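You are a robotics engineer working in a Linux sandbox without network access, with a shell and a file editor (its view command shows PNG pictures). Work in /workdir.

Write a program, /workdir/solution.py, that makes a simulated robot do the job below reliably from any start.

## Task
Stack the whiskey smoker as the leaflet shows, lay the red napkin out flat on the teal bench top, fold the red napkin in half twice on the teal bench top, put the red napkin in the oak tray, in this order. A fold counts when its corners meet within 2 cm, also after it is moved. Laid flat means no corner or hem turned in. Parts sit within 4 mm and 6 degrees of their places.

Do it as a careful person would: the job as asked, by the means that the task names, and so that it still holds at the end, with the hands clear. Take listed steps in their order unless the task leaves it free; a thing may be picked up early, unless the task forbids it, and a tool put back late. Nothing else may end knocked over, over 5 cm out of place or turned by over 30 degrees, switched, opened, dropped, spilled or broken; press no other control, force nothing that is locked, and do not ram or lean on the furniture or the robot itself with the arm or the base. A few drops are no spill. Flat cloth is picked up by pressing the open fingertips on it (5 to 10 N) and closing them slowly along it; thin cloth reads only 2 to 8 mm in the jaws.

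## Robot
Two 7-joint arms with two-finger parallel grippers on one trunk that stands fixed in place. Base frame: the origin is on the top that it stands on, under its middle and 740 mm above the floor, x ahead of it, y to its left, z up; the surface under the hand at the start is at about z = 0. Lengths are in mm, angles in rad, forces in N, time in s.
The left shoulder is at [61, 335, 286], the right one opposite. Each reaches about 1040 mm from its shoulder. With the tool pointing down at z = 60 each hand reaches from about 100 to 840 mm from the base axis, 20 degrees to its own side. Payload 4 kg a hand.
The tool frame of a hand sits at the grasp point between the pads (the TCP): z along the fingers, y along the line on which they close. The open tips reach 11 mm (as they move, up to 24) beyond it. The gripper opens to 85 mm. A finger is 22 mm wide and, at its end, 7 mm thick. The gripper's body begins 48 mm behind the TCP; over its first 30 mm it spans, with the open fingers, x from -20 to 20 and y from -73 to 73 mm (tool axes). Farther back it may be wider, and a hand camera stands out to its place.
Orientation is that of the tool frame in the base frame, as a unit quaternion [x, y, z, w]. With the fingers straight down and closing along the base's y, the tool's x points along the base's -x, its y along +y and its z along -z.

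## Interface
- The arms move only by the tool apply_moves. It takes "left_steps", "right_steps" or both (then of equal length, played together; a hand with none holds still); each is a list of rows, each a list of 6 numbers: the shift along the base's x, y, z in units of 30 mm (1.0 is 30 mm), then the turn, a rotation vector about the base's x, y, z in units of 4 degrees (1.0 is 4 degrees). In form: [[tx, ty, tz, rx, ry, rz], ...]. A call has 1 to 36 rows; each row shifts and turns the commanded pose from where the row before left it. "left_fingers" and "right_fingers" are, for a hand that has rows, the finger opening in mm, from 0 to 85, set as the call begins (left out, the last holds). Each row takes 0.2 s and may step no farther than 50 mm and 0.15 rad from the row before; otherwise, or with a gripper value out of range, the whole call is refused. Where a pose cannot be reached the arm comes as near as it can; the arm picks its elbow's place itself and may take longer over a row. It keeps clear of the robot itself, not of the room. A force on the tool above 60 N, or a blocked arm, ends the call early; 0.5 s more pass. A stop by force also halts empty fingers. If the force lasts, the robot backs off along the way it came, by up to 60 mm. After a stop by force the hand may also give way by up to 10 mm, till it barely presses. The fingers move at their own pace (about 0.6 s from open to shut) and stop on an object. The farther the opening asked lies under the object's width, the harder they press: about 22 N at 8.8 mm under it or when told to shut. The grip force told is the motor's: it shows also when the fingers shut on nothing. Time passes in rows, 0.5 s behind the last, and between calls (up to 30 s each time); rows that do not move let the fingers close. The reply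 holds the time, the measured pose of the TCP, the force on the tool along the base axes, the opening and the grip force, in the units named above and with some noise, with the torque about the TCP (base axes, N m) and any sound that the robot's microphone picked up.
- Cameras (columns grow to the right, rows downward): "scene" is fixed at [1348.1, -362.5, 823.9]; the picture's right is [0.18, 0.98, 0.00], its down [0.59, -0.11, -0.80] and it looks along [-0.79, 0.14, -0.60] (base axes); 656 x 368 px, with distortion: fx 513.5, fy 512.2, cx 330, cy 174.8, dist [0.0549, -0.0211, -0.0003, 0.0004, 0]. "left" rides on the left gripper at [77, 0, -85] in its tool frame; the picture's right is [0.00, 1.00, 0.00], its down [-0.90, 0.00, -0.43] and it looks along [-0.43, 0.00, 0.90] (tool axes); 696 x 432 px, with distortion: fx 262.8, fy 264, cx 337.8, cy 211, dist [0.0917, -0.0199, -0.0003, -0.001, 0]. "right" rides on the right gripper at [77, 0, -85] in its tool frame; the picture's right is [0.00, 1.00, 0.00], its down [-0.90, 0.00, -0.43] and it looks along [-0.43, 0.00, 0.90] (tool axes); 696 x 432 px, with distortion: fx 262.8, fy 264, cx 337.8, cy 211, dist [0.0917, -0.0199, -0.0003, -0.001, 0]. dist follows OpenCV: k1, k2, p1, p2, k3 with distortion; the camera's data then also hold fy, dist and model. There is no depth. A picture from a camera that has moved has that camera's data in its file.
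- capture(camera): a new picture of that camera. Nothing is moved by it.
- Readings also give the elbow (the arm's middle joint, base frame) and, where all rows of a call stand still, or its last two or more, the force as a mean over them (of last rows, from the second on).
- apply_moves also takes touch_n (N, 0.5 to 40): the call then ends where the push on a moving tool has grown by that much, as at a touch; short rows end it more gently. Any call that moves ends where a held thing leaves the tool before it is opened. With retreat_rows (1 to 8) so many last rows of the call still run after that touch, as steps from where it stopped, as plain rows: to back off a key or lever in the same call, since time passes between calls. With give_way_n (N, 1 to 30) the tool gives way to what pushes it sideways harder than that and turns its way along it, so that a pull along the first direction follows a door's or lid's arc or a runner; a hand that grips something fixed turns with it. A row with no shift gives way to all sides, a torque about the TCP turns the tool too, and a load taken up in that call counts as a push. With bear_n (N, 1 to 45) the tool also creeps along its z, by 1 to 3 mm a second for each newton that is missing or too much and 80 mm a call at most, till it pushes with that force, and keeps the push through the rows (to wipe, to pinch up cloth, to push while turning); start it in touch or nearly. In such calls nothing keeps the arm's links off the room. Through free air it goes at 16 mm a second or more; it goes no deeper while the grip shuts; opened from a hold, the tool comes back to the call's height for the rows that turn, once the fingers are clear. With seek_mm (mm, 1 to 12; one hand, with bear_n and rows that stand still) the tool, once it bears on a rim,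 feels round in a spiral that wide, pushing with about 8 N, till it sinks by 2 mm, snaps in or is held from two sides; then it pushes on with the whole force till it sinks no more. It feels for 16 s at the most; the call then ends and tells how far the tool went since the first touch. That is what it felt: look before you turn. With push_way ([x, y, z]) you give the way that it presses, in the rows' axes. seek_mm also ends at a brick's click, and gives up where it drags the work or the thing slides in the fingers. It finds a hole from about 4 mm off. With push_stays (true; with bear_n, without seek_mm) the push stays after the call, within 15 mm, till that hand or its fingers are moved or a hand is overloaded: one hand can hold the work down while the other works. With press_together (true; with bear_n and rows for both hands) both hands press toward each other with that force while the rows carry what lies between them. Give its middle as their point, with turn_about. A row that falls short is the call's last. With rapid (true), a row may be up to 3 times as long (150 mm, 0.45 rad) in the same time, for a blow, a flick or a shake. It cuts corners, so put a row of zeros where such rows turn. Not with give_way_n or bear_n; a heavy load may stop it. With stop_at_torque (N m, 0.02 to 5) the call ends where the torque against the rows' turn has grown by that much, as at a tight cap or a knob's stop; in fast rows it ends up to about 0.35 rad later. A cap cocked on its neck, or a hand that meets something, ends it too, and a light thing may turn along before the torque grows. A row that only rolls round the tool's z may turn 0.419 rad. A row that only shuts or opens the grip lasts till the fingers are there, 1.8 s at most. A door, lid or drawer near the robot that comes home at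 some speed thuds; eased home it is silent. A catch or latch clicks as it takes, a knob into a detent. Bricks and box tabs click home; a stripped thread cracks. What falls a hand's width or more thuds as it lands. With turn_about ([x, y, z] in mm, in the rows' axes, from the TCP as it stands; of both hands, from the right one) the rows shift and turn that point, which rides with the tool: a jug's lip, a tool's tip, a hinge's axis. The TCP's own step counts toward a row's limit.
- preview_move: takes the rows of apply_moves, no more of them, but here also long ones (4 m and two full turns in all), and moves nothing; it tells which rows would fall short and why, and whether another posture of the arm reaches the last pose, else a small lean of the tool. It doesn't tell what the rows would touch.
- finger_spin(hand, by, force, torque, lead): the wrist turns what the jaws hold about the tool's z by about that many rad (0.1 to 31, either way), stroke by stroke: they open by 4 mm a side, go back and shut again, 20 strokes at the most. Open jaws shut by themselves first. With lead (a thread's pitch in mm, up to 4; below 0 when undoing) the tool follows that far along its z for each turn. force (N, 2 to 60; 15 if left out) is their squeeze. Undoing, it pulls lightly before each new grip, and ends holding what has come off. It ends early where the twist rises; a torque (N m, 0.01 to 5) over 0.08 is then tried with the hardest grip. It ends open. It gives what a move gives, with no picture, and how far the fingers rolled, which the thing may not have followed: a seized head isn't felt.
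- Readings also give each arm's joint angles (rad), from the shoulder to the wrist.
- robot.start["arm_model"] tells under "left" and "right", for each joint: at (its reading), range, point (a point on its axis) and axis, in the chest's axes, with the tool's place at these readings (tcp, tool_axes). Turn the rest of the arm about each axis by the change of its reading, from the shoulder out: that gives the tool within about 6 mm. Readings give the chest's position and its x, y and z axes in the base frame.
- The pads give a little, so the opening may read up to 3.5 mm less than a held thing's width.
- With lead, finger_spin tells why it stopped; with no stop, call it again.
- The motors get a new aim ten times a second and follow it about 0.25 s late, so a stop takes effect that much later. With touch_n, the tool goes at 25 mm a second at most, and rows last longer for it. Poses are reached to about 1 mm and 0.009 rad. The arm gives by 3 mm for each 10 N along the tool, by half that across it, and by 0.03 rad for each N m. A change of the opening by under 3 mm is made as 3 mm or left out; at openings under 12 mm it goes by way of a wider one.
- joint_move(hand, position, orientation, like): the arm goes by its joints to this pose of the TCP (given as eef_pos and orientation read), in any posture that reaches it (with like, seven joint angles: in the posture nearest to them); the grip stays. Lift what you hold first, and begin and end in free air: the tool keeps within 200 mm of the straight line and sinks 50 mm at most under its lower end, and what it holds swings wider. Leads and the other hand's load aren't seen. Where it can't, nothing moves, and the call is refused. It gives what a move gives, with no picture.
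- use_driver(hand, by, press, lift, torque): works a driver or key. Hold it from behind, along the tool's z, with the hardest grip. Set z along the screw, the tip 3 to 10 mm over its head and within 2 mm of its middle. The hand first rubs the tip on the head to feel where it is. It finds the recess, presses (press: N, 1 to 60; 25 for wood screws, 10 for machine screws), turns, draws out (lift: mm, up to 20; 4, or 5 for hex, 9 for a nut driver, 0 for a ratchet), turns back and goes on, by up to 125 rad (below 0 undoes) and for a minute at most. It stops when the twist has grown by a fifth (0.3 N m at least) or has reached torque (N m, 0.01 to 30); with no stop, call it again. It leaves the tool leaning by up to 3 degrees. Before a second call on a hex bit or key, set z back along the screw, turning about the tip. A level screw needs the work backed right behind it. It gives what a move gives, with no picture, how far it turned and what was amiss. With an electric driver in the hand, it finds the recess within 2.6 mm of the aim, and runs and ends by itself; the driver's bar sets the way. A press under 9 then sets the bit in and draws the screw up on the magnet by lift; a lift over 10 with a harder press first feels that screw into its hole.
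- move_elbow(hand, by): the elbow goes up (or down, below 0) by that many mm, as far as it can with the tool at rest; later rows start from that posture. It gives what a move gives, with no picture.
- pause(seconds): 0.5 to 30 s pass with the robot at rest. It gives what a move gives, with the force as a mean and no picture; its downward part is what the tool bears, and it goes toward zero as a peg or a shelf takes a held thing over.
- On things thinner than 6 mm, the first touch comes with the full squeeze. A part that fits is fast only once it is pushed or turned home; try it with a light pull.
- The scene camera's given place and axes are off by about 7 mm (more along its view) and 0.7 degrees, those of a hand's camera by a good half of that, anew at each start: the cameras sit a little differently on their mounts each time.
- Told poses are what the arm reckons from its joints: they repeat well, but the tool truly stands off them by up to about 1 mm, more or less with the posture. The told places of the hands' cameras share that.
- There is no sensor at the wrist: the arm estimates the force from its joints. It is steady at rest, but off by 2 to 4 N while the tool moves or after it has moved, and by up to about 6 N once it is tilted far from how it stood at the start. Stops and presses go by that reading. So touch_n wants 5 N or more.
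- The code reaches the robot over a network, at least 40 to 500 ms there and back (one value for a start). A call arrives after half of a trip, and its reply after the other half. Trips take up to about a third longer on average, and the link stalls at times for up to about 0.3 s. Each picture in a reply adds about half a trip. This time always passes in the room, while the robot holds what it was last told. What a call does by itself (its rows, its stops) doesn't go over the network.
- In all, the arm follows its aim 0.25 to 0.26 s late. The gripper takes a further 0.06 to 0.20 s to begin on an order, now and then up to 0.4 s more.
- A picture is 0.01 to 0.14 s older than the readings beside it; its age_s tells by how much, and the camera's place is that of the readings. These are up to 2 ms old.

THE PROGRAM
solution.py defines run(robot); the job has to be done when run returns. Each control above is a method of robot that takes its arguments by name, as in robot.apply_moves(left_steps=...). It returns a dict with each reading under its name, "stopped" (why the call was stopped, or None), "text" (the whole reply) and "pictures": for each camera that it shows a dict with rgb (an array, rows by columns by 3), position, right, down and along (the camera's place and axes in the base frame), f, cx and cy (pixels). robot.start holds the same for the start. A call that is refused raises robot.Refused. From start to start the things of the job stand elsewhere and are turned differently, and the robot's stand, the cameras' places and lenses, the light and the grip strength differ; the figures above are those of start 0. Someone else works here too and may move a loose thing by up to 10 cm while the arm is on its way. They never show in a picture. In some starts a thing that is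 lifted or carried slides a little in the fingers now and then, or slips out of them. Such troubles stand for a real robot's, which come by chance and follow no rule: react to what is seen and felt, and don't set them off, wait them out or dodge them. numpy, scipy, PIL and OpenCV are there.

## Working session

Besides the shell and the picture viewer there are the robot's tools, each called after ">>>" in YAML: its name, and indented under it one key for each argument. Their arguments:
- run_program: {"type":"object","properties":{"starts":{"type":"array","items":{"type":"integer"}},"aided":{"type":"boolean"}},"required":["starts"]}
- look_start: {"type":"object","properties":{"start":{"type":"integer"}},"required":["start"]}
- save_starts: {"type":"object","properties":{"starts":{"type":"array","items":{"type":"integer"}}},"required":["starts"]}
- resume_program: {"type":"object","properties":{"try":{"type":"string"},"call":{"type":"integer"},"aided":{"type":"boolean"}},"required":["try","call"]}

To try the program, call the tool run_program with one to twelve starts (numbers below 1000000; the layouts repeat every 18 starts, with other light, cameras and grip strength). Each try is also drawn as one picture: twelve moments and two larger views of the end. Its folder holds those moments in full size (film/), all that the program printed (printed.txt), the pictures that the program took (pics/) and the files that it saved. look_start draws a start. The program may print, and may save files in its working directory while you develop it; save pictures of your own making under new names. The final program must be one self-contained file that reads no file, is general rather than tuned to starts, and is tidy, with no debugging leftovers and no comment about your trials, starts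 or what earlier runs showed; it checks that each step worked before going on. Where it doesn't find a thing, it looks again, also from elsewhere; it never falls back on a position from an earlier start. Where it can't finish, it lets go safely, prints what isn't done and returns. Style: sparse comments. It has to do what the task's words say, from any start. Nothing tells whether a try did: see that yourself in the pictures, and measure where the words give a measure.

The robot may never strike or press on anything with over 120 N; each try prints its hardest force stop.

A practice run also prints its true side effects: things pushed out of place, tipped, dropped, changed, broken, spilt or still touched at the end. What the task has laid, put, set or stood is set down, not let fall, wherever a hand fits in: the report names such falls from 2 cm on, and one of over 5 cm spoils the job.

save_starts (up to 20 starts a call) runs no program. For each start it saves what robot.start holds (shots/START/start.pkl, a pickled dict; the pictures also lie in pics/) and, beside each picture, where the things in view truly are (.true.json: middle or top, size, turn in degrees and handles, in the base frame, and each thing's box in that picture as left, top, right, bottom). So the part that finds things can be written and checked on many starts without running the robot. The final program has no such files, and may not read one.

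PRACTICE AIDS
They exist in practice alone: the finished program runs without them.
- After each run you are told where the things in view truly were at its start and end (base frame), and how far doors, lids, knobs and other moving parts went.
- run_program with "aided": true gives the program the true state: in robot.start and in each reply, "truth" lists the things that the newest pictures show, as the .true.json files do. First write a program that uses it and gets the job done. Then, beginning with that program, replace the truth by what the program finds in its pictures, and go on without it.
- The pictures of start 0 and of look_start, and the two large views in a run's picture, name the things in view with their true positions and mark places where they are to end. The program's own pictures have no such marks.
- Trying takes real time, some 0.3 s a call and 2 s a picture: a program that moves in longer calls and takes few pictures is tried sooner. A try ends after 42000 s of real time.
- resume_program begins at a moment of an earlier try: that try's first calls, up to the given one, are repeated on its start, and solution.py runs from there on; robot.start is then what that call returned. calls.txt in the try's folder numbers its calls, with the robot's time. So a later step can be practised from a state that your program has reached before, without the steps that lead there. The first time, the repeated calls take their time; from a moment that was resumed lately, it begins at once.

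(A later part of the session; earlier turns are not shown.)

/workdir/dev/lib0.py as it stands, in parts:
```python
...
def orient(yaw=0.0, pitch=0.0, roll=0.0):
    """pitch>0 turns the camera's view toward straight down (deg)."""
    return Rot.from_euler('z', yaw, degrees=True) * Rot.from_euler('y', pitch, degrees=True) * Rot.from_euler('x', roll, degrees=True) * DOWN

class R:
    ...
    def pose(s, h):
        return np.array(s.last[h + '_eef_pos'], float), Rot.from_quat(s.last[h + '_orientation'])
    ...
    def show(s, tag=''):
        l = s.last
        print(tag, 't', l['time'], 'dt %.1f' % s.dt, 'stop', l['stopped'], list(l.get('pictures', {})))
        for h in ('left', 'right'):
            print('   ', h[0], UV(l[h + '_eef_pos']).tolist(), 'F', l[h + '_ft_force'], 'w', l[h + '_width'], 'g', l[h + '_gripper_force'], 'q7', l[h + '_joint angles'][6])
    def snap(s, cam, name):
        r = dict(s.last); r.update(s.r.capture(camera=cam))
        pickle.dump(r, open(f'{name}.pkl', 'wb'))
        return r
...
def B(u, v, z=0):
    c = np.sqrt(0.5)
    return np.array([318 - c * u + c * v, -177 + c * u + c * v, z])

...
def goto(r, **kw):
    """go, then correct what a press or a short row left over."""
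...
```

```bash
cd /workdir; grep -v '^    l' runs/018_start0/printed.txt | cut -c1-260; python3 dev/v.py 018 side_lid:200,60,500,260 side_basket:200,60,500,260 side_chimney:200,60,500,260 done_glass:200,60,500,260 done_chimney:200,60,500,260 done_basket:200,60,500,260 done_lid:200,60,500,260 ov0
```

```text
 t 2.7 dt 5.2 stop None []
    r [-360.0, -152.0, 352.0] F [2.5, 0.0, -0.1] w 85.0 g 0.1 q7 -2.457
smoker lid t 13.4 dt 2.3 stop None []
    r [-220.0, 125.0, 75.0] F [2.1, -0.6, 1.0] w 85.0 g 0.1 q7 0.405
chip basket t 16.9 dt 5.2 stop None []
    r [-287.0, 33.0, 74.0] F [1.3, 0.5, 1.8] w 85.0 g 0.2 q7 0.639
smoker chimney t 22.0 dt 7.1 stop None []
    r [-390.0, 53.0, 77.0] F [1.0, -1.3, 0.1] w 85.0 g 0.0 q7 0.768
grip tasting glass t 32.5 dt 5.0 stop None []
    r [-343.0, 136.0, 56.0] F [2.0, -0.6, 0.7] w 58.4 g 21.9 q7 -0.763
above t 35.6 dt 12.2 stop None []
    r [-218.0, 259.0, 90.0] F [2.8, -2.0, -1.1] w 58.4 g 22.0 q7 -1.044
{'name': 'tasting glass', 'centre': [655.0, -147.0, 67.0], 'size': [59.0, 59.0, 66.0], 'yaw': 142.0, 'tilt': 0, 'foot_top_z': [33.0, 100.0]}
touch t 37.8 dt 6.2 stop stopped in row 7 (right hand): the force on the tool changed by as much as was asked; the commanded pose now lies on the row's line, as far along as the tool got []
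    r [-217.0, 260.0, 67.0] F [0.4, -0.3, 1.5] w 58.4 g 22.0 q7 -1.044
[655.1, -147.1, 66.8]
{'name': 'tasting glass', 'centre': [655.0, -147.0, 44.0], 'size': [59.0, 59.0, 66.0], 'yaw': 142.0, 'tilt': 0, 'foot_top_z': [11.0, 77.0]}
[('tasting glass', {'name': 'tasting glass', 'centre': [655.0, -147.0, 44.0], 'size': [59.0, 59.0, 66.0], 'yaw': 142.0, 'tilt': 0, 'foot_top_z': [11.0, 77.0]}), ('slate coaster', {'name': 'slate coaster', 'centre': [655.0, -147.0, 9.0], 'size': [116.0, 116.0, 
grip smoker chimney t 48.1 dt 5.2 stop None []
    r [-390.0, -10.0, 38.0] F [1.4, -0.9, 2.6] w 41.3 g 21.5 q7 -0.471
above t 51.7 dt 12.1 stop None []
    r [-216.0, 260.0, 131.0] F [2.9, 0.2, 1.2] w 41.3 g 21.6 q7 -1.052
{'name': 'smoker chimney', 'centre': [654.0, -147.0, 111.0], 'size': [62.0, 62.0, 36.0], 'yaw': 145.0, 'tilt': 0, 'foot_top_z': [93.0, 129.0]}
touch t 54.0 dt 11.1 stop stopped in row 8 (right hand): the force on the tool changed by as much as was asked; the commanded pose now lies on the row's line, as far along as the tool got []
    r [-217.0, 259.0, 107.0] F [2.3, -0.6, 1.7] w 41.3 g 21.8 q7 -1.045
[654.9, -147.0, 106.6]
{'name': 'smoker chimney', 'centre': [655.0, -147.0, 87.0], 'size': [62.0, 62.0, 36.0], 'yaw': 145.0, 'tilt': 0, 'foot_top_z': [69.0, 105.0]}
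[('smoker chimney', {'name': 'smoker chimney', 'centre': [655.0, -147.0, 87.0], 'size': [62.0, 62.0, 36.0], 'yaw': 145.0, 'tilt': 0, 'foot_top_z': [69.0, 105.0]}), ('slate coaster', {'name': 'slate coaster', 'centre': [655.0, -147.0, 9.0], 'size': [116.0, 116.
grip chip basket t 62.8 dt 4.2 stop None []
    r [-286.0, -30.0, 29.0] F [1.5, -0.1, 2.5] w 29.7 g 21.5 q7 -0.522
above t 66.6 dt 14.0 stop None []
    r [-216.0, 260.0, 143.0] F [3.0, 0.9, 1.7] w 29.7 g 21.2 q7 -1.035
{'name': 'chip basket', 'centre': [655.0, -146.0, 126.0], 'size': [30.0, 30.0, 24.0], 'yaw': 111.0, 'tilt': 1, 'foot_top_z': [114.0, 138.0]}
touch t 68.5 dt 11.6 stop stopped in row 6 (right hand): the force on the tool changed by as much as was asked; the commanded pose now lies on the row's line, as far along as the tool got []
    r [-217.0, 261.0, 129.0] F [1.1, -0.5, 1.5] w 29.7 g 21.3 q7 -1.033
[655.8, -145.9, 128.7]
{'name': 'chip basket', 'centre': [656.0, -146.0, 112.0], 'size': [30.0, 30.0, 24.0], 'yaw': 111.0, 'tilt': 1, 'foot_top_z': [99.0, 124.0]}
[('chip basket', {'name': 'chip basket', 'centre': [656.0, -147.0, 103.0], 'size': [30.0, 30.0, 24.0], 'yaw': 110.0, 'tilt': 0, 'foot_top_z': [91.0, 115.0]}), ('slate coaster', {'name': 'slate coaster', 'centre': [655.0, -147.0, 9.0], 'size': [116.0, 116.0, 18
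grip smoker lid t 76.3 dt 6.7 stop None []
    r [-221.0, 62.0, 43.0] F [-0.6, -2.4, 5.8] w 17.5 g 18.8 q7 -0.775
above t 79.8 dt 3.5 stop None []
    r [-218.0, 259.0, 173.0] F [1.5, -0.4, -0.8] w 17.1 g 19.1 q7 -1.026
{'name': 'smoker lid', 'centre': [655.0, -148.0, 145.0], 'size': [44.0, 44.0, 32.0], 'yaw': 95.0, 'tilt': 0, 'foot_top_z': [129.0, 161.0]}
touch t 82.2 dt 12.6 stop stopped in row 8 (right hand): the force on the tool changed by as much as was asked; the commanded pose now lies on the row's line, as far along as the tool got []
    r [-218.0, 259.0, 148.0] F [1.2, -1.7, 0.8] w 17.1 g 19.3 q7 -1.023
[655.4, -147.5, 148.4]
{'name': 'smoker lid', 'centre': [655.0, -147.0, 121.0], 'size': [44.0, 44.0, 32.0], 'yaw': 95.0, 'tilt': 0, 'foot_top_z': [105.0, 137.0]}
[('smoker lid', {'name': 'smoker lid', 'centre': [655.0, -147.0, 121.0], 'size': [44.0, 44.0, 32.0], 'yaw': 95.0, 'tilt': 0, 'foot_top_z': [105.0, 137.0]}), ('slate coaster', {'name': 'slate coaster', 'centre': [655.0, -147.0, 9.0], 'size': [116.0, 116.0, 18.0
```

View /workdir/view/a.png

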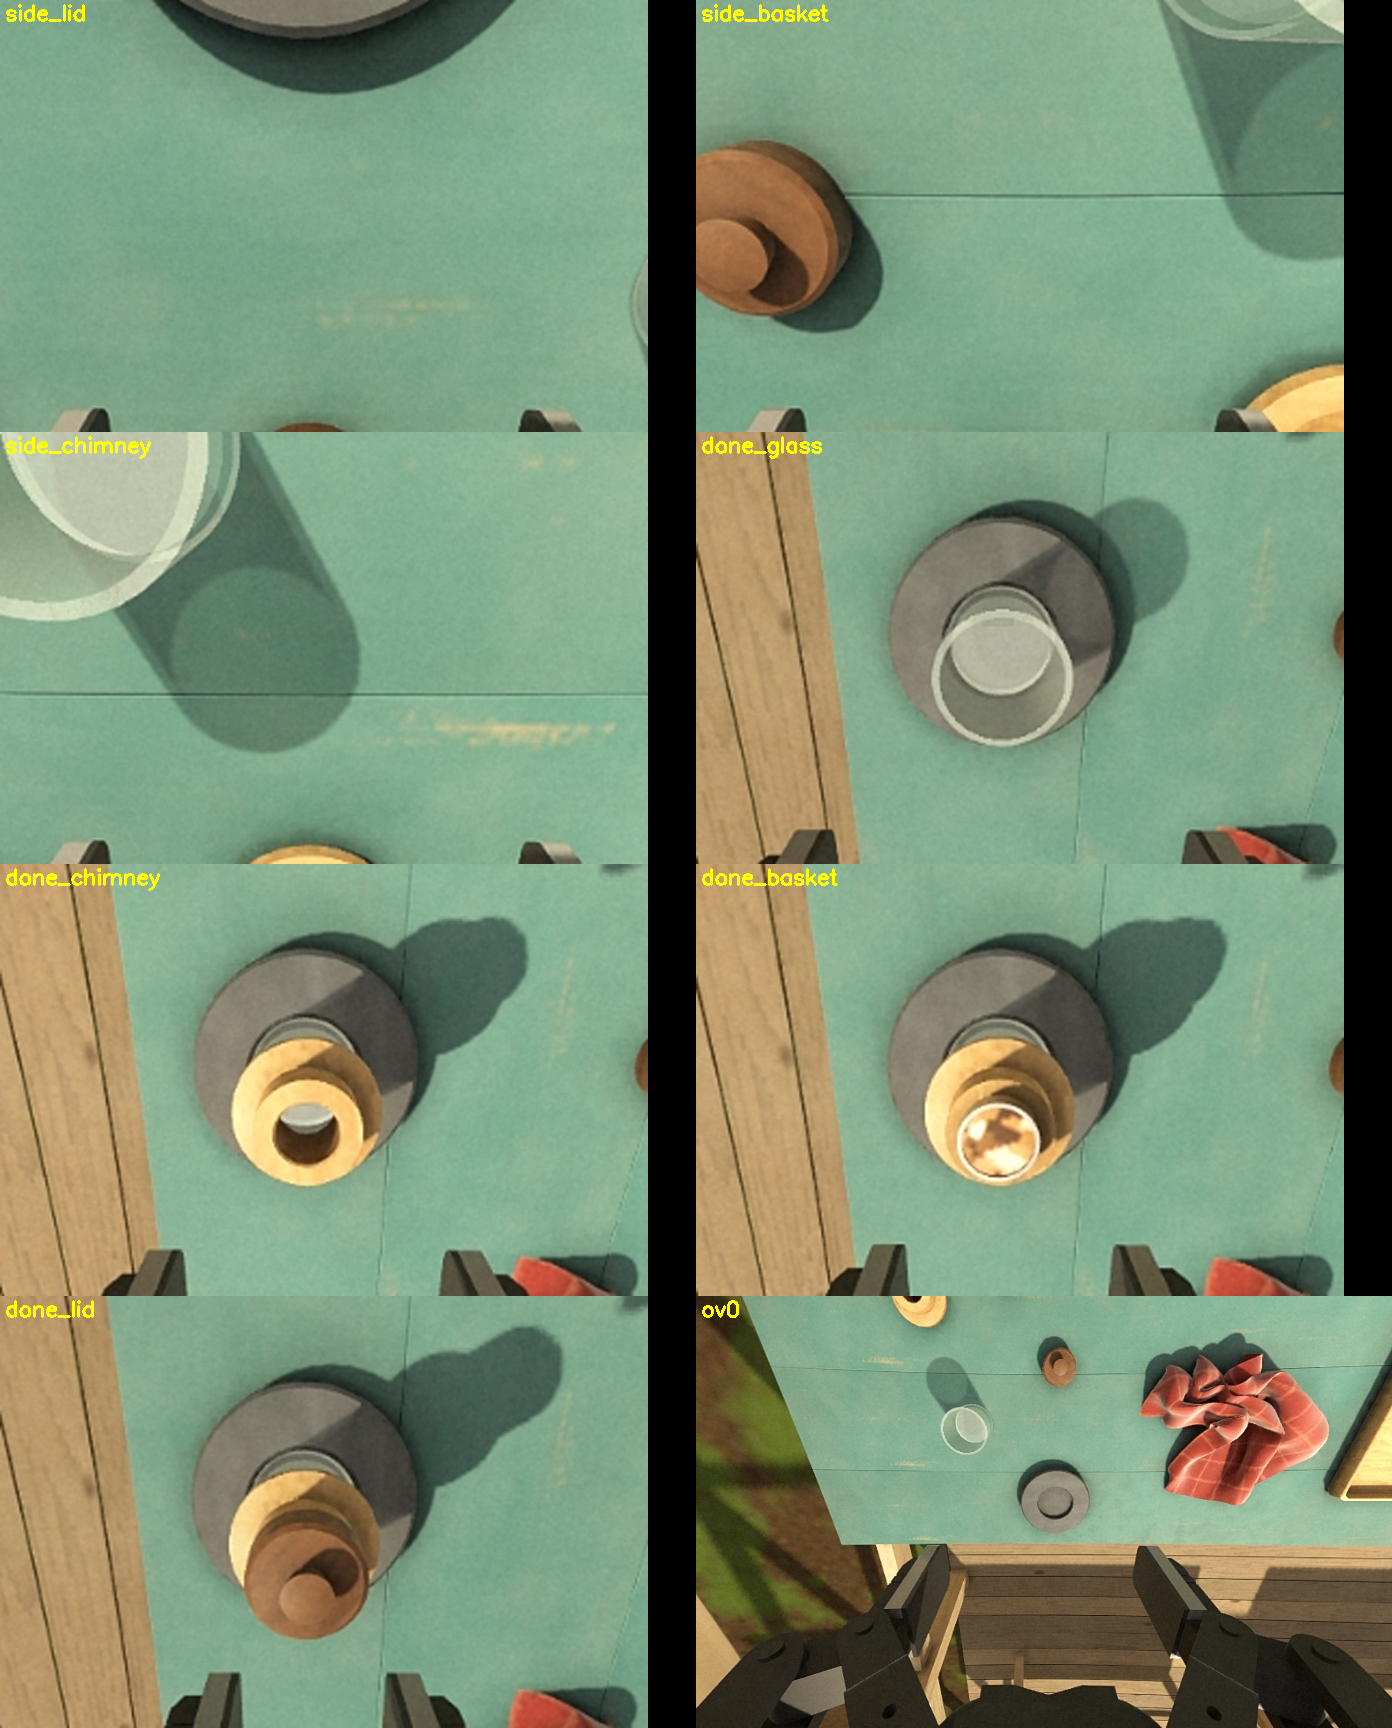

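```bash
cd /workdir; cat > dev/e14.py <<'E'
def run(robot):
    r = R(robot)
    N = ['slate coaster', 'tasting glass', 'smoker chimney', 'chip basket', 'smoker lid']
    def up(h):
        p, q = r.pose(h); return (np.r_[p[:2], max(p[2], 380)], None)
    goto(r, right=[up('right'), (B(-270, 110, 400), orient(45))], left=[up('left'), (B(150, 110, 400), orient(45))], speed=48, turn=0.148); r.show()
    reps = [robot.start, r.snap('right', 'ovr0'), r.snap('left', 'ovl0')]
    goto(r, right=(B(-270, 110, 400), orient(45, 22)), left=(B(150, 150, 400), orient(45, -10)), speed=48, turn=0.148); r.show()
    reps += [r.snap('right', 'ovr1'), r.snap('left', 'ovl1')]
    T = {}
    for rep in reps:
        for t in rep['truth']: T[t['name']] = t
    pickle.dump(T, open('T.pkl', 'wb'))
    T = {n: np.array(T[n]['centre']) * [1, 1, 0] for n in N}
    C = T['slate coaster']
    for i, (yaw, z) in enumerate(((45, 240), (45, 120), (135, 120), (225, 120))):
        goto(r, right=(C + [0, 0, z], orient(yaw)), speed=48, turn=0.148); r.show(); r.snap('right', 'cal%d' % i)
    for n, z in zip(N[1:], (125, 110, 110, 110)):
        goto(r, right=(T[n] + [0, 0, z], orient(225)), speed=48, turn=0.148); r.show(); r.snap('right', 'hov_' + n.split()[1])
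E
cat dev/lib0.py dev/e14.py > solution.py
```

```text
(no output)
```

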